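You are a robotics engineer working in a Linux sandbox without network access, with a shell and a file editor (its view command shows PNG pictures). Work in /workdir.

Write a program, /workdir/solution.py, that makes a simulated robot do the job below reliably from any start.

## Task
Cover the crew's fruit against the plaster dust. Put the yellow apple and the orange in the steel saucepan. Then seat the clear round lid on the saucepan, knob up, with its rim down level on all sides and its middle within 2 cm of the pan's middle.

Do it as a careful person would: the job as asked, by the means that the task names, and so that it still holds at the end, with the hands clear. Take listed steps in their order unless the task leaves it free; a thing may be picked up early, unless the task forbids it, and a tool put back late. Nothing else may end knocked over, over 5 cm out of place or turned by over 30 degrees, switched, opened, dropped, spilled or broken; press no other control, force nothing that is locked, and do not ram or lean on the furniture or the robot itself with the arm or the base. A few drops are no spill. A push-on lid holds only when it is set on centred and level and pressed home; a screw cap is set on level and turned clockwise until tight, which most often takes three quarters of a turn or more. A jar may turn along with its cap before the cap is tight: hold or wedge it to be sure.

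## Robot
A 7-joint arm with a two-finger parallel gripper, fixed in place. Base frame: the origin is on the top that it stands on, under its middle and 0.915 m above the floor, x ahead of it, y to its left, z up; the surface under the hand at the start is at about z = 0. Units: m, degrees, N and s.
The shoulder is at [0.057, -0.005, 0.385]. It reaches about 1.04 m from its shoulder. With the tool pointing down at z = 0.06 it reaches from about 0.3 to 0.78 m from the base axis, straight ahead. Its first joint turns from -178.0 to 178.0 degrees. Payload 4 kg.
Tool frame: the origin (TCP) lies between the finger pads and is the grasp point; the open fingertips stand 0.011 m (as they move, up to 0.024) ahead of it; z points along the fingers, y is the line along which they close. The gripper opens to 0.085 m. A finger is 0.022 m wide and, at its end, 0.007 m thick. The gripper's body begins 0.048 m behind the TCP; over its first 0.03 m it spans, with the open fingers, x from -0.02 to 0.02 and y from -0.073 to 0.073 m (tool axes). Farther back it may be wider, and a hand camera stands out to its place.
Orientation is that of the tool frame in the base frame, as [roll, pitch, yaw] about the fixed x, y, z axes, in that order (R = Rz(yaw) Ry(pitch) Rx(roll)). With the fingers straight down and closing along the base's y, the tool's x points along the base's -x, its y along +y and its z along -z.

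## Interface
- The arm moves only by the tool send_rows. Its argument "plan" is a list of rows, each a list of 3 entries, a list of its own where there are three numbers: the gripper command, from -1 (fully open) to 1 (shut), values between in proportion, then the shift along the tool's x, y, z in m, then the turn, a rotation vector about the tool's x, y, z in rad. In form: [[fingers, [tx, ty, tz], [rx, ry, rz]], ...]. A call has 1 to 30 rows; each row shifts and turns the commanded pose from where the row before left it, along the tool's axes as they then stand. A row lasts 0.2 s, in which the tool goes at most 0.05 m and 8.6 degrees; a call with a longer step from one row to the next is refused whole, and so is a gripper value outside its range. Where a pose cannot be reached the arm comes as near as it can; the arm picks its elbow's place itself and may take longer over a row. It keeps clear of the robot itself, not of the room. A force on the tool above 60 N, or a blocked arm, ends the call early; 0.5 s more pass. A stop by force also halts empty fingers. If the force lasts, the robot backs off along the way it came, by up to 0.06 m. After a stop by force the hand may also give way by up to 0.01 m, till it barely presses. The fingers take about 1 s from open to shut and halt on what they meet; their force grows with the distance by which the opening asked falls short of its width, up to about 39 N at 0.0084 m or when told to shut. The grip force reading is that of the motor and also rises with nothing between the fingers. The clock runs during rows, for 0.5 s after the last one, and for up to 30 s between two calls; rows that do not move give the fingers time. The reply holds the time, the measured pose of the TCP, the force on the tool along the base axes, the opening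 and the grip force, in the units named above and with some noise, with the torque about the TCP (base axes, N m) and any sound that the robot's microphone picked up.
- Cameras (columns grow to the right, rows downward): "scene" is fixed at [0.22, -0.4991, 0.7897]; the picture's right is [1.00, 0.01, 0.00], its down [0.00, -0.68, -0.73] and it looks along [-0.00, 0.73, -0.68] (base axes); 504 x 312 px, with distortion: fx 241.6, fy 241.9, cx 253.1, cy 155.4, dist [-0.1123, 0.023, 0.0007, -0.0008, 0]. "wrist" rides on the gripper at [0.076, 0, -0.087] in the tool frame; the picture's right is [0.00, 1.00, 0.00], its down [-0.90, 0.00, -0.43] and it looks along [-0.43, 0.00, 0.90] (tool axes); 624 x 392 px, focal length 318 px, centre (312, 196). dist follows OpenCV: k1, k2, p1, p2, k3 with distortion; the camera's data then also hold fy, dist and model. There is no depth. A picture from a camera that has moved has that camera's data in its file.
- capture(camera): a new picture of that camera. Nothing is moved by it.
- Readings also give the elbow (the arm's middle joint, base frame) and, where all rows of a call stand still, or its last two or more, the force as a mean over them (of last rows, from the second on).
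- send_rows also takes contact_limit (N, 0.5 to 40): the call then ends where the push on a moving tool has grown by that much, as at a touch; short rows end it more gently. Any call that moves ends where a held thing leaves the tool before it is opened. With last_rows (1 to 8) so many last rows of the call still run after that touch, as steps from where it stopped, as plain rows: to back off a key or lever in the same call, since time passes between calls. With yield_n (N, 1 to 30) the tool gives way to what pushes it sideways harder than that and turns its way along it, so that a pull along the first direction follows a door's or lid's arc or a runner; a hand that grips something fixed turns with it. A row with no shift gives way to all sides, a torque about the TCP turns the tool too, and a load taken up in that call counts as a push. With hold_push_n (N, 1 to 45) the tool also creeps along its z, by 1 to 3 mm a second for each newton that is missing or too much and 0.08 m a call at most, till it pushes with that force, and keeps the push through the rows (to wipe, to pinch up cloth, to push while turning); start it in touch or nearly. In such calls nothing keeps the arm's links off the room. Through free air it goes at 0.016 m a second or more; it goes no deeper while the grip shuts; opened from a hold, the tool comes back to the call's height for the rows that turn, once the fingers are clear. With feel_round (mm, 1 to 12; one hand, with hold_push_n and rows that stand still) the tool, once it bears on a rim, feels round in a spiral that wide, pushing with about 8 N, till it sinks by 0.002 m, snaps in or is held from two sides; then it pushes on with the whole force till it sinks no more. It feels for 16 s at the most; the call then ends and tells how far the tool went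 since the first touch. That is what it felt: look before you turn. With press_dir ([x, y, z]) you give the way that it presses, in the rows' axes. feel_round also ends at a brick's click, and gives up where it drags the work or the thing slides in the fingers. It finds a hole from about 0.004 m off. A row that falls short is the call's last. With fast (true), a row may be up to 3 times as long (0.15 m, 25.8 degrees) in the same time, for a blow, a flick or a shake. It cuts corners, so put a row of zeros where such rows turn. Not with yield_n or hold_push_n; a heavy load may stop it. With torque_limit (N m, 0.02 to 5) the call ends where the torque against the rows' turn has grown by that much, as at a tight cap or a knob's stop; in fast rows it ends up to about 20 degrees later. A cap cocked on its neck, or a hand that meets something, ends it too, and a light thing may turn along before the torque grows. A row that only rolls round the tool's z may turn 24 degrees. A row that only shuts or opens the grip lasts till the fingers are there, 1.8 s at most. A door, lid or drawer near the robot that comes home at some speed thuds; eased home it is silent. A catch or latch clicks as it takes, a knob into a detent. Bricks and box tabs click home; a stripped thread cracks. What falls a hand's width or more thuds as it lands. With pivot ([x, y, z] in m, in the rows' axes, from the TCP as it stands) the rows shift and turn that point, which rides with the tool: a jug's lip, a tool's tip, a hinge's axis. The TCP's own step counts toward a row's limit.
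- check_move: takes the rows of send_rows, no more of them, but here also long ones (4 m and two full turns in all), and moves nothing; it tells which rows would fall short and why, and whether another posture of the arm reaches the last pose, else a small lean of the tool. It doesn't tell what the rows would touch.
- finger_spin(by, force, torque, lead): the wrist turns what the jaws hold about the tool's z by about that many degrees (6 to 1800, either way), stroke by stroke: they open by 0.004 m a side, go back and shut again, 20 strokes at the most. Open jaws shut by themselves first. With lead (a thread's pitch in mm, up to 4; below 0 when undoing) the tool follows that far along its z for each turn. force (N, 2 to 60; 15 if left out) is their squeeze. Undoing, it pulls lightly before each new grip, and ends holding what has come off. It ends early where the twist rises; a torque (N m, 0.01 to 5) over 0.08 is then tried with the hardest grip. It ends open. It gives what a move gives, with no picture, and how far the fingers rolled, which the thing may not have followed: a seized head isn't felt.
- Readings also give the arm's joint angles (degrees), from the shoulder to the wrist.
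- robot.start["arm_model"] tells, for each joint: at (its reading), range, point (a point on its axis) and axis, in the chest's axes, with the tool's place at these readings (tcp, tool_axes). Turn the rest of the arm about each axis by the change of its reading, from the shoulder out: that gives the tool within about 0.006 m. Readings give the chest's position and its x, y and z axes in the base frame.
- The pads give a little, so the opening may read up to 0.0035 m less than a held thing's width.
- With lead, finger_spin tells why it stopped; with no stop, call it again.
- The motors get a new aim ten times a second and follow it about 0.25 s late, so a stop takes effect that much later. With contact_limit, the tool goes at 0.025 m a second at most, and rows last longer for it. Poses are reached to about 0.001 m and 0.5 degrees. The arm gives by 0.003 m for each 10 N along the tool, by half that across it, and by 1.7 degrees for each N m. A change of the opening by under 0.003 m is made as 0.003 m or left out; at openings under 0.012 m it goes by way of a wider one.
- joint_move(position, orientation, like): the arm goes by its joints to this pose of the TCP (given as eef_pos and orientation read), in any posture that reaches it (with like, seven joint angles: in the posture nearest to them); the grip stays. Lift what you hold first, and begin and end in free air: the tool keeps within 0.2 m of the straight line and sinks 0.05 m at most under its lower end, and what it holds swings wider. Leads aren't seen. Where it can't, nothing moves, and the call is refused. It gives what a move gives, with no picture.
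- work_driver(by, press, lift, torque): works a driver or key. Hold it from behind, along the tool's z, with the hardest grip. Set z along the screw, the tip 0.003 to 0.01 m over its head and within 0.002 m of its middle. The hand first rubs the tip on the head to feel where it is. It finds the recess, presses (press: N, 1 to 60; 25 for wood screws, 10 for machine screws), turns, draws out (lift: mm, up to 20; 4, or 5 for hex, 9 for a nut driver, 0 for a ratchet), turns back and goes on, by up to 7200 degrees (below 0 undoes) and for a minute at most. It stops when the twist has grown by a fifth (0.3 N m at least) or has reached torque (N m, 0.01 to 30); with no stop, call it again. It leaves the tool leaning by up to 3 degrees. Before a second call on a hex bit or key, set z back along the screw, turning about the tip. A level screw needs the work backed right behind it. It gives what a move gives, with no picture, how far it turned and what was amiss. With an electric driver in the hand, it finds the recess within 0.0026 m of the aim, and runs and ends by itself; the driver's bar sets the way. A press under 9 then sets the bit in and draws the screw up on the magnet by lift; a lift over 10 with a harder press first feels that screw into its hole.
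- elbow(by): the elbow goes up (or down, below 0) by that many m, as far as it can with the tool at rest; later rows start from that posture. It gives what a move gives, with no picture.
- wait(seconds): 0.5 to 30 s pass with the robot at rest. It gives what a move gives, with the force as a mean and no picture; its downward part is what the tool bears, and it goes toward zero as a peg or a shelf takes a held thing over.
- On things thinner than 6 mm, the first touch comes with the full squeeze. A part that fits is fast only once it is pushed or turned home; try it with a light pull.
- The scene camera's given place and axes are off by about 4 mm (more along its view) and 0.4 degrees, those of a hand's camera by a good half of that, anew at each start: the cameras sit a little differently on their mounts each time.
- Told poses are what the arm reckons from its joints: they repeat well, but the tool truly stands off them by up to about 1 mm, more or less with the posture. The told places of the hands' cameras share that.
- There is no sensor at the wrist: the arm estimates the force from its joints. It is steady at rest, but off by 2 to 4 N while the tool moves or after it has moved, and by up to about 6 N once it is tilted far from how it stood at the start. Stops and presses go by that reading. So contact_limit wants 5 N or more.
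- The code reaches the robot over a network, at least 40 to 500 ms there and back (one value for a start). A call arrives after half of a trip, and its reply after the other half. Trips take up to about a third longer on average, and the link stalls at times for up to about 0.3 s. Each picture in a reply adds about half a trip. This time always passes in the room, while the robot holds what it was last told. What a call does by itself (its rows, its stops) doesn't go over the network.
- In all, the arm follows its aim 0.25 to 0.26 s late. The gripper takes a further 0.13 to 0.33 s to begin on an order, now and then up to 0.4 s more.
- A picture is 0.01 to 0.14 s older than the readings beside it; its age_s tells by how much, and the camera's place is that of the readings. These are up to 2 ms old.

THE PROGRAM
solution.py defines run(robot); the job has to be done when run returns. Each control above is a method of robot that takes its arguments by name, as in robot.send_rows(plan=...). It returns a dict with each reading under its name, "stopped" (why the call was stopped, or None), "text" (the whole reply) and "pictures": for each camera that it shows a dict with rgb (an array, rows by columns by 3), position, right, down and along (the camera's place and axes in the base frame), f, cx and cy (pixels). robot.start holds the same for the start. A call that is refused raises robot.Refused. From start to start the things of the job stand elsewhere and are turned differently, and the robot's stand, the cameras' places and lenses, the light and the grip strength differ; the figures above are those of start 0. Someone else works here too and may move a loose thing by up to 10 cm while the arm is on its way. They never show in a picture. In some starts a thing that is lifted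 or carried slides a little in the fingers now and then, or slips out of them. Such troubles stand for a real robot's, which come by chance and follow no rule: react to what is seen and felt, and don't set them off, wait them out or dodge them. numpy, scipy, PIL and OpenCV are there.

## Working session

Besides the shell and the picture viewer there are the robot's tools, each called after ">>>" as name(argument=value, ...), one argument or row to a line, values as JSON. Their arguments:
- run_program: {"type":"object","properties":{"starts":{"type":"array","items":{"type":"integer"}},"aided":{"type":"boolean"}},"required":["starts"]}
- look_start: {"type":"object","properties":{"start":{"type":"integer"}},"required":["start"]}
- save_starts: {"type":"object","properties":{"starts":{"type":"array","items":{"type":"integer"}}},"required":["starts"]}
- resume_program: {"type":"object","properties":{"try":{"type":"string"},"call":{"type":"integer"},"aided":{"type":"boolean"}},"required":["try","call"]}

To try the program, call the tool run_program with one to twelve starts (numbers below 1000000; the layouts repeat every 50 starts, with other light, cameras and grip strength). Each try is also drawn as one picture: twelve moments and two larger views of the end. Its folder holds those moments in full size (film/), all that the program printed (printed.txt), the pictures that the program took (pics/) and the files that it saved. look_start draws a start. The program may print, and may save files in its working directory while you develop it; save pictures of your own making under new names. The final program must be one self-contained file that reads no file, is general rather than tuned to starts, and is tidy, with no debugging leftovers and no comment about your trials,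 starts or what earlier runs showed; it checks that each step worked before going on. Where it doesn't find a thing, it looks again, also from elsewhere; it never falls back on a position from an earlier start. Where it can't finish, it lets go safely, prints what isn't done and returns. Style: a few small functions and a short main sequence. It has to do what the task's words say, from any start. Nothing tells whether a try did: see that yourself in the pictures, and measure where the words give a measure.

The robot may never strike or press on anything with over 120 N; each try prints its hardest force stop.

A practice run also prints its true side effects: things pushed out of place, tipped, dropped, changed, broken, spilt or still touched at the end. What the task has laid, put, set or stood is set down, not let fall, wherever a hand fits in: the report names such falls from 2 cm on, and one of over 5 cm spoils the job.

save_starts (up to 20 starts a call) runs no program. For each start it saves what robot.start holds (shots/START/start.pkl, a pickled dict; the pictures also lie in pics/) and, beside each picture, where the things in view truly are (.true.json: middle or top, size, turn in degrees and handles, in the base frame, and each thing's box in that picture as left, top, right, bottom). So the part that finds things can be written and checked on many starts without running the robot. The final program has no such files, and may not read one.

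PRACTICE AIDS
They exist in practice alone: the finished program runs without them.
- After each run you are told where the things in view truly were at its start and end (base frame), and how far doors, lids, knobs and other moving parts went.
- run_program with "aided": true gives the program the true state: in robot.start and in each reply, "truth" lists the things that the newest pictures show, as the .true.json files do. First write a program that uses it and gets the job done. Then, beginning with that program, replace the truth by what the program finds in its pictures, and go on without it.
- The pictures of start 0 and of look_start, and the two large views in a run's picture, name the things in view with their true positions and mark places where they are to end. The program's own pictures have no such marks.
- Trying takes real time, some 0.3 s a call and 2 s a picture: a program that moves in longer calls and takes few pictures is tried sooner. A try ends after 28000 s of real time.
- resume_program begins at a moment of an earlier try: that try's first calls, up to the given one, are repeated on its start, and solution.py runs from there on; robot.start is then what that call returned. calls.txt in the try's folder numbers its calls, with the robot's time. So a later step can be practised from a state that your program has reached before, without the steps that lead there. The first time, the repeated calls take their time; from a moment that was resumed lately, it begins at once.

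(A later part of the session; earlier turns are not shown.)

```bash
cd /workdir && cat dev/main.py
```

```text
"""Put the apple and the orange in the saucepan, then seat the glass lid on it.

Everything is found with the wrist camera, by fitting the things' known outlines to its pictures.
Lengths are in metres, angles in degrees, positions in the base frame.
"""
from collections import namedtuple

import cv2
import numpy as np
from scipy.spatial.transform import Rotation

UP = np.array([0.0, 0.0, 1.0])

# The robot.
SHOULDER = np.array([0.06, 0.0, 0.385])
WRIST_BACK, WRIST_NEAREST, WRIST_FARTHEST = 0.31, 0.25, 0.712
FULL_OPENING = 0.0851
CAMERA_PLACE = np.array([0.0753, 0.0, -0.086])
CAMERA_ALONG = np.array([-0.4305, 0.0, 0.9026])
TRAVEL_HEIGHT = 0.30
TOUCH_FORCE = 6

# The things. A ring is a circular edge: (radius, height above the thing's foot).
FRUIT_RADIUS, FRUIT_HEIGHT = 0.0365, 0.035
PAN_RINGS = [(0.0875, 0.094), (0.0833, 0.087), (0.0815, 0.0065)]
PAN_RADIUS, PAN_FLOOR, PAN_RIM = 0.085, 0.005, 0.094
HANDLE_LENGTH, HANDLE_RADIUS, HANDLE_HEIGHT = 0.255, 0.011, 0.088
LID_RINGS = [(0.078, 0.0115), (0.081, 0.0145), (0.089, 0.0105)]
KNOB_RING, KNOB_TOP = (0.0203, 0.0545), (0.013, 0.056)
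LID_RADIUS, KNOB_RADIUS, KNOB_HEIGHT = 0.09, 0.0205, 0.053
SEATED_KNOB_HEIGHT = 0.139

# How they are handled.
FRUIT_TILT, FRUIT_OFFSET, FRUIT_CARRY_HEIGHT = 30, 0.039, 0.16
FRUIT_GRIP_WIDTHS, FRUIT_GRIP_FORCE = (0.066, 0.0625, 0.059), 9
KNOB_OPENING, KNOB_AHEAD, LID_CARRY_HEIGHT = 0.064, 0.005, 0.175

Pan = namedtuple("Pan", "centre along")
Lid = namedtuple("Lid", "knob normal")


class Unfinished(Exception):
    """The job can't be carried on."""


# ------------------------------------------------------------------ geometry

def length(v):
    return np.linalg.norm(v, axis=-1)


def unit(v):
    return v / length(v)[..., None]


def flat(v):
    return v * [1, 1, 0]


def heading(yaw):
    yaw = np.radians(yaw)
    return np.stack([np.cos(yaw), np.sin(yaw), 0 * yaw], -1)


def bearing(v):
    return np.degrees(np.arctan2(v[1], v[0]))


def lean(yaw, tilt):
    """Tool axes with the camera on the side `yaw`; a positive tilt points the fingers that way."""
    side, tilt = heading(yaw), np.radians(tilt)
    x, z = side * np.cos(tilt) + UP * np.sin(tilt), side * np.sin(tilt) - UP * np.cos(tilt)
    return np.column_stack([x, np.cross(z, x), z])


def levelling(lid):
    """The turn that makes the lid level."""
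    return Rotation.from_rotvec(np.cross(lid.normal, UP)).as_matrix()


def circles(rings, count):
    around = heading(np.arange(count) * 360 / count)
    return np.array([radius * around + height * UP for radius, height in rings])


def on_handle(pan, points):
    """The points on the middle line of the pan's handle that are nearest to the given ones."""
    reach = np.clip((points - pan.centre) @ pan.along, PAN_RADIUS, HANDLE_LENGTH)
    return pan.centre + reach[..., None] * pan.along + HANDLE_HEIGHT * UP


def in_pan(pan, point):
    return length(flat(point - pan.centre)) < PAN_RADIUS


# ------------------------------------------------------------------ fitting outlines to pictures

def scatter(middle, spans, count):
    """The middle and random points in a box round it; spans are half widths, or half edges."""
    spans = np.diag(spans) if np.ndim(spans) == 1 else spans
    steps = np.random.default_rng(0).uniform(-1, 1, (count, len(spans)))
    return np.vstack([middle, middle + steps @ spans])


def best_fit(score, guesses, rounds=30, size=40):
    """Differential evolution from the best guesses; gives the best parameters and their score."""
    rng = np.random.default_rng(0)
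    values = np.concatenate([score(guesses[i:i + 500]) for i in range(0, len(guesses), 500)])
    kept = np.argsort(-values)[:size]
    guesses, values = guesses[kept], values[kept]
    for _ in range(rounds):
        leaders = np.argsort(-values)[rng.integers(0, size // 5, size)]
        a, b = rng.integers(0, size, (2, size))
        bred = guesses + rng.uniform(0.4, 0.9, (size, 1)) * (guesses[leaders] - guesses + guesses[a] - guesses[b])
        bred_values = score(bred)
        better = bred_values > values
        guesses[better], values[better] = bred[better], bred_values[better]
    return guesses[values.argmax()], values.max()


def peaks(points, values, count, apart):
    """The best few of the points that lie well apart."""
    found = []
    while len(found) < count and len(points):
        found.append(points[values.argmax()])
        far = length(points - found[-1]) > apart
        points, values = points[far], values[far]
    return found


def best_of(fits, least):
    """The thing of the best (thing, score) pair, if that scores well enough."""
    thing, score = max(fits, key=lambda fit: fit[1], default=(None, 0))
    return thing if score >= least else None


class View:
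    """A picture with the camera's pose; it scores how well outlines in space match the picture."""

    def __init__(self, picture, position, axes):
        self.position, self.axes = position, axes
        self.focal, self.middle = picture["f"], np.array([picture["cx"], picture["cy"]]) - 0.5
        rgb = cv2.GaussianBlur(picture["rgb"].astype(np.float32) / 255, (0, 0), 0.7)
        grey = cv2.GaussianBlur(np.sqrt(picture["rgb"].astype(np.float32).mean(2) / 255), (0, 0), 0.7)
        gy, gx = np.gradient(grey)
        grain = np.dstack([gy * gy - gx * gx, -2 * gx * gy]) / (gx * gx + gy * gy + 4e-4)[..., None]
        hue, saturation, value = cv2.split(cv2.cvtColor(rgb, cv2.COLOR_RGB2HSV))
        self.slope = np.dstack([gx, gy])
        self.grain = cv2.GaussianBlur(grain, (0, 0), 2.0)
        self.dark = 1 - cv2.GaussianBlur(grey, (0, 0), 1.3) / float(np.percentile(grey, 75))
        self.fruity = np.clip((saturation - 0.25) / 0.4, 0, 1) * ((hue > 18) & (hue < 70) & (value > 0.1))

    def project(self, points):
        local = (points - self.position).astype(np.float32) @ self.axes.T.astype(np.float32)
        return np.float32(self.middle) + np.float32(self.focal) * local[..., :2] / np.maximum(local[..., 2:], 1e-3)

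    def ground(self, height):
        """Where the rays of a grid of pixels meet the level plane at this height."""
        rows, columns = np.mgrid[:self.dark.shape[0]:4, :self.dark.shape[1]:4].reshape(2, -1)
        rays = np.c_[(np.c_[columns, rows] - self.middle) / self.focal, np.ones(len(rows))] @ self.axes
        rays = rays[unit(rays)[:, 2] < -0.4]
        return self.position + rays * (height - self.position[2]) / rays[:, 2:]

    @staticmethod
    def sample(image, pixels):
        values = cv2.remap(image, pixels.reshape(len(pixels), -1, 2), None, cv2.INTER_LINEAR)
        return values.reshape(pixels.shape[:-1] + image.shape[2:])

    def trace(self, image, curves):
        """The image's two channels along the curves, and the curves' direction in the picture."""
        pixels = self.project(curves)
        values, way = self.sample(image, pixels), np.gradient(pixels, axis=-2)
        size = np.hypot(way[..., 0], way[..., 1]) + 1e-6
        return values[..., 0], values[..., 1], way[..., 0] / size, way[..., 1] / size

    def edge(self, curves, piece=8):
        """For each piece of the curves, from -1 to 1: how cleanly the brightness steps across it."""
        gx, gy, u, v = self.trace(self.slope, curves)
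        shape = (len(curves), -1, piece)
        return (gx * v - gy * u).reshape(shape).mean(-1) / (np.hypot(gx, gy).reshape(shape).mean(-1) + 0.025)

    def sharp_match(self, curves):
        """How well the curves lie on edges."""
        return (self.edge(curves) ** 2).mean(1)

    def rough_match(self, curves):
        """How well the curves run with the edges near them."""
        a, b, u, v = self.trace(self.grain, curves)
        return (a * (u * u - v * v) + b * 2 * u * v).reshape(len(curves), -1).mean(1)

    def ball_contrast(self, image, centres, radius, bands, count=16):
        """For each direction round each ball: the image just inside its outline less just outside."""
        sight = centres - self.position
        across = unit(np.cross(sight, self.axes[1]))
        cos, sin, _ = heading(np.arange(count) * 360 / count).T[..., None]
        spokes = radius * (cos * across[:, None] + sin * np.cross(unit(sight), across)[:, None])
        spokes /= np.sqrt(np.maximum(1 - (radius / length(sight)) ** 2, 0.1))[:, None, None]

        def ring(scale):
            return self.sample(image, self.project(centres[:, None] + scale * spokes))
        return sum(band * (ring(1 - band) - ring(1 + band)) for band in bands) / sum(bands)


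# ------------------------------------------------------------------ finding things in a view

def camera_shift(picture):
    """How far the camera sits off its told place on the hand, from the open fingers' edges."""
    ends = [((0.0088, 0.0485, 0.011), (0.0088, 0.0435, 0.011)),
            ((0.007, 0.0425, 0.011), (-0.007, 0.0425, 0.011)),
            ((-0.011, 0.0425, 0.006), (-0.011, 0.0425, -0.008)),
            ((-0.011, 0.0425, -0.008), (-0.011, 0.0425, -0.022))]
    finger = np.array([np.linspace(a, b, 14) for a, b in ends])
    edges = np.vstack([finger[:, ::-1], finger * [1, -1, 1]])
    right = np.array([0.0, 1.0, 0.0])
    view = View(picture, CAMERA_PLACE, np.array([right, np.cross(CAMERA_ALONG, right), CAMERA_ALONG]))
    shift, score = best_fit(lambda shifts: view.edge(edges - shifts[:, None, None], 14).mean(1),
                            scatter(np.zeros(3), [0.007, 0.007, 0.008], 12000))
    return shift if score > 0.55 else np.zeros(3)


def see_fruit(view, height=FRUIT_HEIGHT):
    """The middles of the round, yellow or orange things of a fruit's size."""
    def roundness(centres):
        return np.clip(view.ball_contrast(view.fruity, centres, FRUIT_RADIUS, [0.15]) / 0.3, -1, 1).mean(1)

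    def fit(centres):
        return view.ball_contrast(view.fruity, centres, FRUIT_RADIUS, [0.03, 0.08, 0.13, 0.18], 32).mean(1)

    spots = view.ground(height)
    fits = [best_fit(fit, scatter(spot, [0.008, 0.008, 0], 100), 12) for spot in peaks(spots, roundness(spots), 4, 0.055)]
    centres, scores = (np.array(column) for column in zip(*fits))
    return peaks(centres[scores > 0.42], scores[scores > 0.42], 2, 0.06)


def fit_pan(view, near):
    """The pan's middle near a point, and how well its rim matches there."""
    rings = circles(PAN_RINGS, 192)
    centre, _ = best_fit(lambda centres: view.sharp_match(rings + centres[:, None, None]),
                         scatter(flat(near), [0.012, 0.012, 0], 400), 20)
    return centre, view.sharp_match((rings[:2] + centre)[None])[0]


def see_pan_centre(view, near=None):
    """The pan's middle; when it is known to be near some point, it may be half hidden."""
    spots = view.ground(PAN_RIM - 0.002)
    rim = circles([(PAN_RADIUS + 0.0015, 0)], 48)
    starts = peaks(spots, view.rough_match(rim + spots[:, None, None]), 4, 0.02) + ([] if near is None else [near])
    return best_of([fit_pan(view, start) for start in starts], 0.25 if near is None else 0.14)


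def see_pan(view):
    """The pan with the way its handle points."""
    centre = see_pan_centre(view)
    if centre is None:
        return None
    ways = heading(np.arange(0, 360, 0.5))[:, None, None]
    strips = np.linspace(0.11, 0.24, 48)[:, None] * ways + np.linspace(-0.01, 0.01, 7)[:, None, None] * np.cross(UP, ways)
    match = view.rough_match(centre + HANDLE_HEIGHT * UP + strips)
    return Pan(centre, ways[match.argmax(), 0, 0]) if match.max() > 0.18 else None


def lid_match(view, poses, rings):
    """Scores lid poses, given as (the knob's x, y, z, the normal's slope along x and along y)."""
    normal = unit(np.c_[poses[:, 3:], np.ones(len(poses))])
    first = unit(np.cross([0.0, 1.0, 0.0], normal))
    axes = np.stack([first, np.cross(normal, first), normal], 1)

    def placed(points):
        return poses[:, None, None, :3] + (points - KNOB_HEIGHT * UP) @ axes[:, None]
    black = view.sample(view.dark, view.project(placed(circles([KNOB_TOP], 16)))).mean((1, 2))
    possible = (normal[:, 2] > 0.8) & (poses[:, 2] > KNOB_HEIGHT - 0.008)
    return view.sharp_match(placed(circles(rings, 160))) * np.clip(black / 0.12, 0, 1) * possible


def fit_lid(view, guesses, rings, polish=True):
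    def score(poses):
        return lid_match(view, poses, rings)
    pose, value = best_fit(score, guesses)
    if polish:
        pose, value = best_fit(score, scatter(pose, [0.003, 0.003, 0.003, 0.03, 0.03], 800), 45)
    return Lid(pose[:3], unit(np.r_[pose[3:], 1])), value


def follow_lid(view, lid):
    """The lid's pose, if it is still near the given one."""
    pose = np.r_[lid.knob, lid.normal[:2] / lid.normal[2]]
    guesses = np.vstack([scatter(pose, [0.002, 0.002, 0.025, 0, 0], 500),
                         scatter(pose, [0.01, 0.01, 0.016, 0, 0], 1500),
                         scatter(pose, [0.01, 0.01, 0.016, 0.12, 0.12], 1500)])
    return best_of([fit_lid(view, guesses, LID_RINGS)], 0.14)


def see_lid(view):
    """The lid anywhere in a view from above: lying on the counter, or else raised and askew."""
    spots = view.ground(0.09)
    blackness = np.sort(view.ball_contrast(view.dark, spots, KNOB_RADIUS, [0.3]))[:, :8].mean(1)
    rings, lying, askew = LID_RINGS + [KNOB_RING], [], []
    for spot in peaks(spots, blackness, 3, 0.03):
        climb = (spot - view.position) / (spot - view.position)[2]
        low, high = (np.r_[spot + (height - spot[2]) * climb, 0, 0] for height in (KNOB_HEIGHT, 0.105))
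        lying.append(scatter(low, [0.015, 0.015, 0, 0, 0], 500))
        askew.append(scatter(high, np.vstack([np.diag([0.005, 0.005, 0, 0.5, 0.5]), np.r_[0.055 * climb, 0, 0]]), 4000))
    return (best_of([fit_lid(view, guesses, rings, polish=False) for guesses in lying], 0.25)
            or best_of([fit_lid(view, guesses, rings) for guesses in askew], 0.22))


# ------------------------------------------------------------------ the arm

class Hand:
    """The arm and gripper, with the newest readings."""

    def __init__(self, robot):
        self.robot, self.fingers = robot, -1.0
        self.camera = CAMERA_PLACE + camera_shift(robot.start["pictures"]["wrist"])
        self.read(robot.start)

    def read(self, reply):
        self.position = np.array(reply["eef_pos"])
        self.axes = Rotation.from_euler("xyz", reply["orientation"], degrees=True).as_matrix()
        self.opening, self.squeeze = reply["opening"], reply["grasp_force"]
        return not reply.get("stopped")

    def go(self, position, axes=None, step=0.04, gently=False):
        """Moves in a straight line, if gently only as far as a touch; tells whether it got there."""
        turn = Rotation.from_matrix(self.axes.T @ (self.axes if axes is None else axes)).as_rotvec()
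        shift = self.axes.T @ (position - self.position)
        count = int(max(length(shift) / (0.005 if gently else step), np.degrees(length(turn)) / 7.5)) + 1
        rows = [[self.fingers, Rotation.from_rotvec(-turn * i / count).apply(shift / count).tolist(), (turn / count).tolist()]
                for i in range(count)]
        limit = {"contact_limit": TOUCH_FORCE} if gently else {}
        for first in range(0, count, 30):
            if not self.read(self.robot.send_rows(plan=rows[first:first + 30], **limit)):
                return False
        return length(position - self.position) < 0.008

    def open_to(self, width):
        self.fingers = 1 - 2 * min(width, FULL_OPENING) / FULL_OPENING
        self.robot.send_rows(plan=[[self.fingers, [0, 0, 0], [0, 0, 0]]])
        self.read(self.robot.wait(seconds=0.5))

    def holds(self):
        return self.squeeze > 4 and self.opening > 0.025

    def look(self):
        self.read(self.robot.wait(seconds=0.5))
        picture = self.robot.capture(camera="wrist")["pictures"]["wrist"]
        axes = np.array([picture["right"], picture["down"], picture["along"]])
        return View(picture, self.position + self.axes @ self.camera, axes)

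    def withdraw(self, width=0.0):
        """Opens to at least that width and backs away along the fingers."""
        self.open_to(max(width, self.opening + 0.009))
        self.go(self.position - 0.11 * self.axes[:, 2], step=0.02)
        self.open_to(FULL_OPENING)

    def look_from(self, position, yaw, tilt):
        """Takes the empty hand to a high pose, elbow up, and looks; None if it is out of reach."""
        if self.position[2] < TRAVEL_HEIGHT - 0.01:
            self.go(flat(self.position) + TRAVEL_HEIGHT * UP)
        way = bearing(position - SHOULDER)
        posture = [way, 20, 0, 90, 0, 40, (yaw - way + 180) % 360 - 180]
        orientation = Rotation.from_matrix(lean(yaw, tilt)).as_euler("xyz", degrees=True)
        try:
            self.read(self.robot.joint_move(position=position.tolist(), orientation=orientation.tolist(), like=posture))
        except self.robot.Refused:
            return None
        return self.look()


def reachable(position, axes):
    return WRIST_NEAREST < length(position - WRIST_BACK * axes[:, 2] - SHOULDER) < WRIST_FARTHEST


def clearance(position, axes, opening, pan, fruit):
    """The least distance of the hand from the counter, the pan, its handle and the given fruit."""
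    half = opening / 2
    slabs = [(z, 0.011, half, half + 0.007 + 0.35 * max(0, -z - 0.005)) for z in np.arange(0.012, -0.048, -0.006)]
    slabs += [(-0.048, 0.02, 0, half + 0.03), (-0.078, 0.02, 0, half + 0.03), (-0.1, 0.04, 0, 0.06), (-0.14, 0.04, 0, 0.045)]
    points = [(x, side * y, z) for z, deep, inner, outer in slabs
              for x in (-deep, 0, deep) for y in np.linspace(inner, outer, 4) for side in (-1, 1)]
    points += [(0.076 + x, y, -0.087 + z) for x in (-0.02, 0.025) for y in (-0.025, 0.025) for z in (-0.02, 0.01)]
    points = position + np.array(points) @ axes.T
    wall = np.hypot(length(flat(points - pan.centre)) - PAN_RADIUS, np.maximum(points[:, 2] - PAN_RIM, 0)) - 0.002
    handle = length(points - on_handle(pan, points)) - HANDLE_RADIUS
    return np.min([points[:, 2], wall, handle] + [length(points - centre) - FRUIT_RADIUS for centre in fruit])


def choose(poses, opening, pan, fruit=()):
    """The first pose within reach that leaves the hand room, or else the one with the most room."""
    rooms = [(pose, min(clearance(*pose, opening, pan, fruit), 0.003)) for pose in poses if reachable(*pose)]
    pose = best_of(rooms, -0.003)
    if pose is None:
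        raise Unfinished("there is no room for the hand within its reach")
    return pose


def search(hand, see, what, way, first=(), far=False):
    """Looks from the first poses, then over the counter to both sides of `way`, till `see` finds it."""
    stations = [(0.5, 0.40, 25), (0.66, 0.36, 42)][::-1 if far else 1]
    poses = [(flat(SHOULDER) + (reach - SHOULDER[0]) * heading(way + aside) + height * UP, way + aside, tilt)
             for aside in (0, 20, -20, 50, -50, 80, -80) for reach, height, tilt in stations]
    for pose in list(first) + poses:
        view = hand.look_from(*pose)
        found = view and see(view)
        if found:
            return found
    raise Unfinished(f"{what} is nowhere to be seen")


def over(point, yaw):
    """The pose from which the camera looks straight down on a point."""
    return flat(point) - 0.03 * heading(yaw) + TRAVEL_HEIGHT * UP, yaw, 25


def survey_pan(hand, near):
    """The pan and the fruit in it, seen from straight above."""
    def see(view):
        pan = see_pan(view)
        return pan and (pan, view)
    for _ in range(3):
        way = bearing(near - SHOULDER)
        side = 90 if hand.axes[:, 0] @ heading(way + 90) > -0.5 else -90
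        pan, view = search(hand, see, "the saucepan", way, [over(near, way + side)])
        if length(flat(view.position - pan.centre)) < 0.03:
            return pan, [centre for centre in see_fruit(view, FRUIT_HEIGHT + PAN_FLOOR) if in_pan(pan, centre)]
        near = pan.centre
    raise Unfinished("the saucepan can't be seen from above")


# ------------------------------------------------------------------ the fruit

def loose_fruit(hand, pan):
    """The fruit outside the pan, the nearest first."""
    def see(view):
        return sorted((centre for centre in see_fruit(view) if not in_pan(pan, centre)), key=length)
    return search(hand, see, "a fruit", bearing(pan.centre - SHOULDER), far=True)


def take_fruit(hand, pan, centre, others):
    """Closes in on a fruit, looking again on the way, and grips it lightly; tells whether it holds."""
    way = bearing(centre - (pan.centre if in_pan(pan, centre) else SHOULDER))
    poses = [(centre, lean(way + aside, tilt)) for aside in sorted(range(-120, 121, 15), key=abs)
             for tilt in [*range(FRUIT_TILT, 66, 2), 20, 10]]
    _, axes = choose(poses, FULL_OPENING, pan, others)
    if in_pan(pan, centre) or hand.axes[:, 0] @ axes[:, 0] < 0.5:
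        hand.look_from(flat(centre - 0.12 * axes[:, 2]) + TRAVEL_HEIGHT * UP, bearing(axes[:, 0]), 20)
    for gap, slack in ((0.13, 0.02), (0.06, 0.008), (0, 0.008)):
        arrived = hand.go(centre - gap * axes[:, 2], axes, gently=gap == 0)
        seen = [near for near in see_fruit(hand.look(), centre[2]) if length(near - centre) < slack]
        if not (arrived and seen):
            hand.withdraw()
            return False
        centre = seen[0]
    for width in FRUIT_GRIP_WIDTHS:
        hand.open_to(width)
        if hand.squeeze >= FRUIT_GRIP_FORCE:
            return True
    hand.withdraw(FULL_OPENING)
    return False


def fruit_pose(pan, inside):
    """Where a fruit is set down: at the wall, across from the other, the hand leaning in from the middle."""
    way = bearing(pan.centre - inside[0]) if inside else bearing(pan.centre - SHOULDER) + 90
    floor = pan.centre + (PAN_FLOOR + FRUIT_HEIGHT) * UP
    poses = [(floor + FRUIT_OFFSET * heading(way + aside), lean(way + aside, tilt))
             for aside in (0, 10, -10, 20, -20) for tilt in (FRUIT_TILT, 25, 20)]
    return choose(poses, 2 * FRUIT_RADIUS + 0.006, pan, inside)


def place_fruit(hand, pan, inside):
    """Carries the held fruit over the pan and sets it down on its floor; tells whether it did."""
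    spot, axes = fruit_pose(pan, inside)
    for _ in range(4):
        hand.go(flat(hand.position) + FRUIT_CARRY_HEIGHT * UP, step=0.03)
        lookout = pan.centre - 0.025 * unit(flat(axes[:, 0])) + FRUIT_CARRY_HEIGHT * UP
        if not (hand.holds() and hand.go(lookout, axes)):
            return False
        centre = see_pan_centre(hand.look(), pan.centre)
        if centre is None:
            return False
        moved, pan = centre - pan.centre, pan._replace(centre=centre)
        spot = spot + moved
        if length(moved) < 0.01 and hand.go(flat(spot) + (FRUIT_CARRY_HEIGHT - 0.01) * UP, axes):
            hand.go(spot - 0.008 * UP, axes, gently=True)
            if hand.holds() and hand.position[2] < spot[2] + 0.017:
                hand.withdraw()
                return True
    return False


def put_back(hand, position, axes):
    """Sets down whatever is still held, at a pose where it was free, and backs away."""
    if hand.holds():
        hand.go(flat(position) + max(hand.position[2], position[2]) * UP, axes)
        hand.go(position - 0.01 * UP, gently=True)
    hand.withdraw(KNOB_OPENING)


def fill_pan(hand, pan):
    """Brings both fruit into the pan, and gives the pan as last seen."""
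    for _ in range(9):
        pan, inside = survey_pan(hand, pan.centre)
        if len(inside) >= 2:
            return pan
        if inside and length(fruit_pose(pan, inside)[0] - inside[0]) < 2 * FRUIT_RADIUS - 0.003:
            fruit, inside = inside, []
        else:
            fruit = loose_fruit(hand, pan)
        if take_fruit(hand, pan, fruit[0], fruit[1:]):
            taken = hand.position, hand.axes
            if not place_fruit(hand, pan, inside):
                put_back(hand, *taken)
    raise Unfinished("the fruit could not be brought into the saucepan")


# ------------------------------------------------------------------ the lid

def seated(lid, pan):
    return (abs(lid.knob[2] - SEATED_KNOB_HEIGHT) < 0.002 and length(flat(lid.normal)) < np.radians(1.6)
            and length(flat(lid.knob - pan.centre)) < 0.01)


def find_lid(hand, pan, near):
    """The lid, looked for first from either side of where it should be."""
    way = bearing(near - SHOULDER)
    first = [(flat(near) + 0.02 * heading(way + side) + TRAVEL_HEIGHT * UP, way + side, 5) for side in (90, -90)]
    return search(hand, see_lid, "the lid", bearing(pan.centre - SHOULDER), first)


def take_lid(hand, pan, lid):
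    """Grips the knob, leaning away from the pan's handle; gives the lid as last seen, or None."""
    way = bearing(lid.knob - SHOULDER)
    yaws = [way + side * aside for aside in (90, 105, 75, 120, 135) for side in (1, -1)]
    tipped = [levelling(lid).T @ lean(yaw, -tilt) for tilt in (28, 34, 40, 46) for yaw in yaws]
    _, axes = choose([(lid.knob - KNOB_AHEAD * axes[:, 2], axes) for axes in tipped], KNOB_OPENING, pan)
    if hand.axes[:, 1] @ axes[:, 1] < 0.5:
        hand.look_from(flat(lid.knob - 0.12 * axes[:, 2]) + TRAVEL_HEIGHT * UP, bearing(axes[:, 0]), 0)
    hand.open_to(KNOB_OPENING)
    for gap, slack in ((0.12, 0.02), (0.06, 0.008), (KNOB_AHEAD, 0.006)):
        arrived = hand.go(lid.knob - gap * axes[:, 2], axes, gently=gap == KNOB_AHEAD)
        seen = follow_lid(hand.look(), lid)
        if not (arrived and seen and length(seen.knob - lid.knob) < slack):
            hand.withdraw()
            return None
        lid = seen
        if seated(lid, pan):
            return lid
    hand.open_to(0)
    if not hand.holds():
        hand.withdraw(KNOB_OPENING)
        return None
    return lid


def move_lid(hand, lid, knob, level=True, **how):
    """Moves the held lid's knob to a point and looks; gives the lid (None if lost) and the view."""
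    turn = levelling(lid) if level and length(flat(lid.normal)) > np.radians(1) else np.eye(3)
    local = [hand.axes.T @ (lid.knob - hand.position), hand.axes.T @ lid.normal]
    hand.go(knob - turn @ (lid.knob - hand.position), turn @ hand.axes, **how)
    view = hand.look()
    expected = Lid(hand.position + hand.axes @ local[0], hand.axes @ local[1])
    return hand.holds() and (follow_lid(view, expected) or expected), view


def way_out(pan, lid, side):
    """The knob's way from under the pan's handle, if the lid lies there, up to carrying height."""
    handle = on_handle(pan, lid.knob)
    aside = flat(lid.knob - handle)
    if length(aside) > LID_RADIUS + 0.018 or (handle - lid.knob) @ lid.normal < -0.03:
        return [flat(lid.knob) + max(LID_CARRY_HEIGHT, lid.knob[2] + 0.02) * UP]
    away = unit(aside + 0.01 * side)
    clear = flat(handle) + (LID_RADIUS + 0.02) * away
    return [lid.knob + 0.005 * UP, clear + (lid.knob[2] + 0.03) * UP, clear + LID_CARRY_HEIGHT * UP]


def lift_lid(hand, pan, lid):
    """Lifts the gripped lid clear; gives it, or None if it slipped out or slid and was set down."""
    way = way_out(pan, lid, unit(flat(hand.axes[:, 0])))
    rest = flat(way[-1]) + lid.knob[2] * UP
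    for knob in way:
        lid, _ = move_lid(hand, lid, knob, level=knob is way[-1], step=0.02)
        if not lid or (knob is not way[0] and (lid.knob - hand.position) @ hand.axes[:, 2] > KNOB_AHEAD + 0.008):
            put_back(hand, rest + (hand.position - lid.knob if lid else 0), hand.axes)
            return None
    return lid


def seat_lid(hand, pan, lid):
    """Centres the held lid over the pan, lowers it and lets go; gives the pan and the lid as left."""
    home = hand.position - (lid.knob[2] - KNOB_HEIGHT) * UP, hand.axes
    heights = [LID_CARRY_HEIGHT, SEATED_KNOB_HEIGHT + 0.018]
    for _ in range(6):
        lid, view = move_lid(hand, lid, pan.centre + heights[0] * UP, step=0.03)
        centre = see_pan_centre(view, pan.centre) if lid else None
        if centre is None and len(heights) == 2:
            break
        if not lid:
            break
        if centre is not None and length(centre - pan.centre) > 0.006:
            pan, heights = pan._replace(centre=centre), [LID_CARRY_HEIGHT, SEATED_KNOB_HEIGHT + 0.018]
            continue
        if len(heights) == 2:
            pan, heights = pan._replace(centre=centre), heights[1:]
        elif length(flat(lid.knob - pan.centre)) < 0.003:
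            lid, _ = move_lid(hand, lid, pan.centre + (SEATED_KNOB_HEIGHT - 0.005) * UP, gently=True)
            if lid and lid.knob[2] < SEATED_KNOB_HEIGHT + 0.005:
                lid, _ = move_lid(hand, lid, pan.centre + (SEATED_KNOB_HEIGHT - 0.0015) * UP)
            if lid and lid.knob[2] < SEATED_KNOB_HEIGHT + 0.012:
                hand.open_to(KNOB_OPENING)
                lid = follow_lid(hand.look(), lid)
                hand.withdraw()
                return pan, lid
            if not lid:
                break
    put_back(hand, *home)
    return pan, None


def cover_pan(hand, pan):
    near = pan.centre + HANDLE_LENGTH * pan.along
    for _ in range(7):
        lid = take_lid(hand, pan, find_lid(hand, pan, near))
        if lid and hand.holds():
            lid = lift_lid(hand, pan, lid)
            if lid:
                pan, lid = seat_lid(hand, pan, lid)
        if lid and seated(lid, pan):
            return
        near = hand.position + 0.11 * hand.axes[:, 2]
        pan, _ = survey_pan(hand, pan.centre)
    raise Unfinished("the lid could not be seated")


def run(robot):
    hand = Hand(robot)
    left = "the fruit are not both in the saucepan and the lid is not on it"
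    try:
        pan = search(hand, see_pan, "the saucepan", bearing(hand.position - SHOULDER))
        pan = fill_pan(hand, pan)
        left = "the lid is not seated on the saucepan"
        cover_pan(hand, pan)
        print("Done: the apple and the orange are in the saucepan and the lid is seated.")
    except (Unfinished, robot.Refused) as reason:
        print(f"Not done: {left} ({reason}).")
    hand.go(flat(hand.position) + max(hand.position[2], TRAVEL_HEIGHT) * UP)
```

```bash
cd /workdir && cat dev/tail.py dev/mk.sh dev/lg.sh dev/sm.py dev/cm.py; ls runs | tail -20
```

```text
# ---- DEV ONLY
import pickle as _pk, sys as _sys, time as _time, traceback as _tb
np.set_printoptions(precision=4, suppress=True, linewidth=250)
_LOG = open('log.txt', 'w'); _N = [0]; _T = {}
def _log(*a): print(*a, file=_LOG, flush=True)
def _who(): return '>'.join(f.name for f in _tb.extract_stack()[:-2] if f.name[0] not in '_<' and f.name not in ('run','fill_pan','cover_pan','call'))[-44:]
class _Proxy:
    def __init__(s, r): s.r = r; s.start = r.start; s.Refused = r.Refused; s.last = r.start; s.n = 0
    def __getattr__(s, name):
        def call(**kw):
            try: r = getattr(s.r, name)(**kw)
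            except s.Refused as e: _log('REFUSED', name, e); raise
            s.n += 1
            for t in r.get('truth') or []:
                if t['name'] in ('apple', 'orange', 'saucepan', 'saucepan lid'): _T[t['name'] + ('' if 'centre' in t else '_top')] = t
            if name == 'capture':
                _N[0] += 1
                _pk.dump(dict(c=r['pictures']['wrist'], r={k: v for k, v in s.last.items() if k != 'pictures'}, truth=r.get('truth') or [], cam=_H[0].camera), open('cap%02d.pkl' % _N[0], 'wb'))
                _log('  cap', _N[0], *['%s%s%s' % (t['name'][-3:], str(t.get('centre', t.get('top'))).replace(' ', ''), t.get('tilt') or '') for t in r.get('truth') or [] if t['name'] in ('apple', 'orange', 'saucepan lid') or (t['name'] == 'saucepan' and 'top' in t)])
            else:
                s.last = r; snd = [l for l in r['text'].split('\n') if 'sound' in l or 'hear' in l or 'short' in l]
                if name != 'wait' or snd or abs(r['grasp_force']) > 4:
                    _log(s.n, _who().split('>',0)[0], name[:4], r['eef_pos'], 'F', r['ft_force'], 'o', r['opening'], r['grasp_force'], np.round(r['joint angles']).astype(int), 't', r['t'], (r['stopped'] or '')[:70], *snd)
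            return r
        return call
def _fmt(x):
    if isinstance(x, Lid): return 'Lid c=%s tilt %.1f' % (x.knob - 0.024 * x.normal, np.degrees(np.arccos(min(1, x.normal[2]))))
    if isinstance(x, Pan): return 'Pan %s %.1f' % (x.centre, bearing(x.along))
    if isinstance(x, (list, tuple)): return '(' + ', '.join(_fmt(y) for y in x) + ')'
    if isinstance(x, np.ndarray) and x.ndim == 2: return 'yaw %.0f tilt %.0f' % (bearing(x[:, 0]), np.degrees(np.arcsin(x[2, 0])))
    if isinstance(x, (float, np.floating)): return '%.3f' % x
    return str(x)
def _wrap(name):
    f = globals()[name]
    def _g(*a, **k):
        r = f(*a, **k); _log('    =', name, _fmt(r)); return r
    globals()[name] = _g
for _n in 'camera_shift see_fruit see_pan choose seated take_fruit place_fruit'.split(): _wrap(_n)
_bo = best_of
def best_of(fits, least):
    r = _bo(fits, least)
    if least > 0: _log('    =', _sys._getframe(1).f_code.co_name, _fmt(r), sorted([round(float(f[1]), 2) for f in fits])[::-1])
    return r
_H = []; _hi = Hand.__init__
def _init(s, robot): _H.append(s); _hi(s, robot)
Hand.__init__ = _init
_run = run
def run(robot):
    p = _Proxy(robot); t = _time.process_time(); _run(p); _log('END', p.last['t'], 'caps', _N[0], 'calls', p.n, 'cpu %.0f' % (_time.process_time() - t))
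cd /workdir; if [ "$1" = final ]; then cp dev/main.py solution.py; else cat dev/main.py dev/tail.py $1 > solution.py; fi; python3 -m py_compile solution.py && rm -rf __pycache__
sed -e "s/stopped in row \([0-9]*\): the force on the tool changed.*/TOUCH/; s/[']//g; s/, /,/g; s/  */ /g; s/\[ /[/g; s/ \]/]/g; s/0\.\([0-9]\)/.\1/g" "$@"
import sys,re,glob,pickle,numpy as np
# one line a try from the logs
for d in sys.argv[1:]:
    L=open(d+'/log.txt').read().split('\n'); c=lambda p:sum(p in l for l in L)
    caps=sorted(glob.glob(d+'/cap*.pkl'),key=lambda f:int(re.findall(r'cap(\d+)',f)[0])); T={}
    for f in caps[-4:]:
        for t in pickle.load(open(f,'rb'))['truth']: T[t['name']+('' if 'centre' in t else '_top')]=t
    g=[float(re.search(r' o \S+ (\S+)',l).group(1)) for l in L if 'take_fruit>open_to' in l and ' wait ' in l]
    lid=[l for l in L if 'follow_lid' in l][-1:] or ['']
    print(d[5:],L[-2],'| grips',g,'takeF',c('take_fruit False'),'placeF',c('place_fruit False'),'lidgrips',c('take_lid>open_to send')//2,'left',c('held thing left'),'putback',c('put_back>withdraw>go'),'ref',c('REFUSED'),'|',lid[0][21:], T.get('saucepan lid',{}).get('centre'),T.get('saucepan lid',{}).get('tilt'))
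import sys,cv2,numpy as np,pickle,os
out=sys.argv[1]; cols=int(sys.argv[2]); ims=[]
for f in sys.argv[3:]:
    x=pickle.load(open(f,'rb')); c=x['c'] if 'c' in x else x['pictures']['wrist']
    im=cv2.resize(np.ascontiguousarray(c['rgb'][...,::-1]),(624,392)); cv2.putText(im,f.split('/')[-2][-8:]+'/'+os.path.basename(f)[:-4],(5,20),0,0.6,(0,255,0),2); ims.append(im)
while len(ims)%cols: ims.append(np.zeros_like(ims[0]))
cv2.imwrite(out,np.vstack([np.hstack(ims[i:i+cols]) for i in range(0,len(ims),cols)]))
007_start3
007_start4
007_start5
007_start6
007_start7
007_start9
008_start13
008_start2
008_start5
008_start7
009_start1
009_start5
010_start1
010_start12
011_start1
011_start13
011_start2
011_start20
011_start5
011_start7
```

```bash
cd /workdir && bash dev/lg.sh runs/011_start5/log.txt | grep -v " wait " | cut -c1-170 | tail -50; ls runs/011_start5; python3 dev/sm.py runs/011_start*
```

```text
 = choose ([.9585 .1018 .035],yaw 6 tilt 42)
63 take_fruit>go send [.8737,.0917,.1317] F [-.9,-.9,1.5] o .0851 .1 [9 64 5 68 -32 7 28] t 14.8 
 cap 18 ple[.966,.103,.033] pan[.4,.0,.005] nge[.399,.036,.041] lid[.64,.02,.029]
 = see_fruit ([.9654 .1035 .035])
66 take_fruit>go send [.9257,.0988,.0793] F [1.4,-.3,1.1] o .0851 .0 [11 76 12 50 -33 15 23] t 144.1 
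 cap 19 ple[.966,.103,.033] pan[.4,.0,.005] nge[.399,.036,.041] lid[.64,.02,.029]
 = see_fruit ([.968 .1032 .035])
69 take_fruit>go send [.9671,.1039,.0355] F [-2.2,-.3,.6] o .0851 .1 [11 88 20 28 -32 24 13] t 149.5 
 cap 20 ple[.966,.103,.033] pan[.4,.0,.005] nge[.399,.036,.041] lid[.64,.02,.029]
 = see_fruit ([.9679 .1023 .035])
72 take_fruit>open_to send [.9677,.104,.036] F [-1.7,-.6,2.1] o .0733 24.1 [11 88 20 28 -32 24 13] t 153.5 
 = take_fruit True
 = choose ([.4019 -.0401 .04],yaw -88 tilt 30)
74 place_fruit>go send [.9694,.1039,.1633] F [-.4,-.7,-1.1] o .0733 23.6 [12 76 21 33 -29 32 12] t 157.6 
75 place_fruit>go send [.3987,.0224,.1568] F [-1.3,1.8,-.5] o .0733 23.4 [72 61 71 121 -39 44 -68] t 162.3 
 cap 21 ple[.399,.023,.154]12 pan[.4,.0,.005] nge[.399,.036,.041] lid[.64,.02,.029]
 = see_pan_centre [.3995 .0016 0.] [.28,.28,.09,.09,.07]
78 place_fruit>go send [.4003,-.0381,.1494] F [-2.0,1.5,-3.1] o .0723 21.8 [62 58 68 126 -42 34 -59] t 165.8 
79 place_fruit>go send [.4002,-.0366,.0456] F [-1.0,1.3,.5] o .0723 21.5 [55 68 50 124 -57 22 -56] t 171.2 TOUCH
80 place_fruit>withdraw>open_to send [.4002,-.0366,.0455] F [-1.3,1.3,1.4] o .0816 .1 [55 69 51 124 -56 23 -56] t 172.6 
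82 place_fruit>withdraw>go send [.398,.019,.1414] F [-1.7,.7,.6] o .0816 .0 [70 62 69 122 -41 42 -69] t 175.9 
83 place_fruit>withdraw>open_to send [.3985,.0187,.1413] F [-1.6,1.6,.6] o .0851 .1 [70 62 69 122 -41 42 -69] t 177.5 
 = place_fruit True
85 survey_pan>search>look_from>go send [.3991,.018,.2993] F [-1.1,2.2,-1.5] o .0851 .0 [80 49 90 114 -22 61 -71] t 18.5 
86 survey_pan>search>look_from join [.4011,.0291,.3002] F [-1.1,.4,-.8] o .0851 .1 [34 19 11 111 22 62 -126] t 185.1 
 cap 22 ple[.399,-.034,.038] pan[.4,.0,.005] nge[.398,.039,.041] lid[.64,.02,.029]
 = see_pan_centre [.3994 .0012 0.] [.36,.36,.36,.13]
 = see_pan None
89 survey_pan>search>look_from join [.4999,-.0013,.3999] F [-1.8,.0,-.8] o .0851 .1 [-4 3 -4 110 0 42 0] t 194.4 
 cap 23 ple[.399,-.034,.038] pan[.4,.0,.005] nge[.398,.039,.041] lid[.64,.02,.029]
 = see_pan_centre [.3981 -.0011 0.] [.33,.16,.13,.09]
 = see_pan Pan [.3981 -.0011 0.] .5
92 survey_pan>search>look_from join [.3986,-.0313,.2999] F [.3,-.5,3.3] o .0851 .0 [-36 19 -14 111 -21 61 125] t 203.9 
 cap 24 ple[.399,-.034,.038] pan[.4,.0,.005] nge[.398,.039,.041] lid[.64,.02,.029]
 = see_pan_centre [.4004 -.0011 0.] [.34,.14,.13,.12]
 = see_pan None
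95 survey_pan>search>look_from join [.5008,-.0017,.4003] F [-.8,.1,1.0] o .0851 .1 [-8 3 -8 110 1 42 -1] t 213.3 
 cap 25 ple[.399,-.034,.038] pan[.4,.0,.005] nge[.398,.039,.041] lid[.64,.02,.029]
 = see_pan_centre [.3983 -.0008 0.] [.33,.15,.1,.06]
 = see_pan Pan [.3983 -.0008 0.] .5
98 survey_pan>search>look_from join [.3985,-.0307,.2997] F [-2.0,-.2,2.3] o .0851 .0 [-37 19 -14 111 -21 61 125] t 222.7 
 cap 26 ple[.399,-.034,.038] pan[.4,.0,.005] nge[.398,.039,.041] lid[.64,.02,.029]
 = see_pan_centre [.4002 -.0008 0.] [.35,.12,.12,.11]
 = see_pan None
101 survey_pan>search>look_from join [.5,-.001,.4001] F [-1.6,.0,.6] o .0851 .0 [-9 3 -9 110 1 42 0] t 232.2 
 cap 27 ple[.399,-.034,.038] pan[.4,.0,.005] nge[.398,.039,.041] lid[.64,.02,.029]
 = see_pan_centre [.3979 -.0008 0.] [.32,.13,.13,.1]
 = see_pan Pan [.3979 -.0008 0.] .5
104 go send [.5,-.0011,.3998] F [-1.6,-.1,.7] o .0851 .0 [-9 3 -9 110 1 42 0] t 235.2 
END 235.2 caps 27 calls 104 cpu 7
calls.txt
cap01.pkl
cap02.pkl
cap03.pkl
cap04.pkl
cap05.pkl
cap06.pkl
cap07.pkl
cap08.pkl
cap09.pkl
cap10.pkl
cap11.pkl
cap12.pkl
cap13.pkl
cap14.pkl
cap15.pkl
cap16.pkl
cap17.pkl
cap18.pkl
cap19.pkl
cap20.pkl
cap21.pkl
cap22.pkl
cap23.pkl
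cap24.pkl
cap25.pkl
cap26.pkl
cap27.pkl
film
film.png
log.txt
pics
printed.txt
solution.py
011_start1 END 188.1 caps 28 calls 117 cpu 8 | grips [11.7, 18.6] takeF 0 placeF 0 lidgrips 1 left 0 putback 0 ref 0 | c=[ 0.4014 -0.0004  0.1153] tilt 0.7 [0.24] [0.401, -0.001, 0.116] 0
011_start13 END 194.8 caps 30 calls 123 cpu 9 | grips [32.7, 16.8] takeF 0 placeF 0 lidgrips 1 left 0 putback 0 ref 0 | c=[ 0.3998 -0.0005  0.1148] tilt 0.3 [0.24] [0.399, -0.001, 0.115] 0
011_start2 END 193.0 caps 26 calls 111 cpu 8 | grips [15.3, 19.5] takeF 0 placeF 0 lidgrips 1 left 0 putback 0 ref 0 | c=[ 0.4015 -0.0005  0.1153] tilt 0.6 [0.23] [0.401, -0.001, 0.115] 0
011_start20 END 176.2 caps 26 calls 111 cpu 8 | grips [11.4, 15.1] takeF 0 placeF 0 lidgrips 1 left 0 putback 0 ref 0 | c=[ 0.3998 -0.0018  0.1151] tilt 1.3 [0.23] [0.4, -0.002, 0.116] 0
011_start5 END 235.2 caps 27 calls 104 cpu 7 | grips [18.4, 23.4] takeF 0 placeF 0 lidgrips 0 left 0 putback 0 ref 0 |  [0.64, 0.02, 0.029] 0
011_start7 END 225.8 caps 32 calls 129 cpu 10 | grips [21.7, 14.5] takeF 0 placeF 0 lidgrips 1 left 0 putback 0 ref 0 | c=[0.4001 0.0002 0.1147] tilt 0.6 [0.23] [0.4, 0.0, 0.115] 0
```

```bash
cd /workdir && python3 dev/cm.py dev/v.png 2 runs/011_start5/cap22.pkl runs/011_start5/cap23.pkl runs/011_start5/cap24.pkl runs/011_start5/cap02.pkl; bash dev/lg.sh runs/011_start5/log.txt | grep "see_pan" | head -12
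```

```text
 = see_pan_centre None [.2,.16,.13,.13]
 = see_pan None
 = see_pan_centre None [.13,.13,.1,.1]
 = see_pan None
 = see_pan_centre None [.19,.19,.15,.11]
 = see_pan None
 = see_pan_centre None [.2,.17,.17,.13]
 = see_pan None
 = see_pan_centre [.3987 -.0005 0.] [.26,.12,.11,.1]
 = see_pan Pan [.3987 -.0005 0.] 1.0
 = see_pan_centre [.3999 -.0009 0.] [.38,.38,.38,.13]
 = see_pan Pan [.3999 -.0009 0.] .5
```

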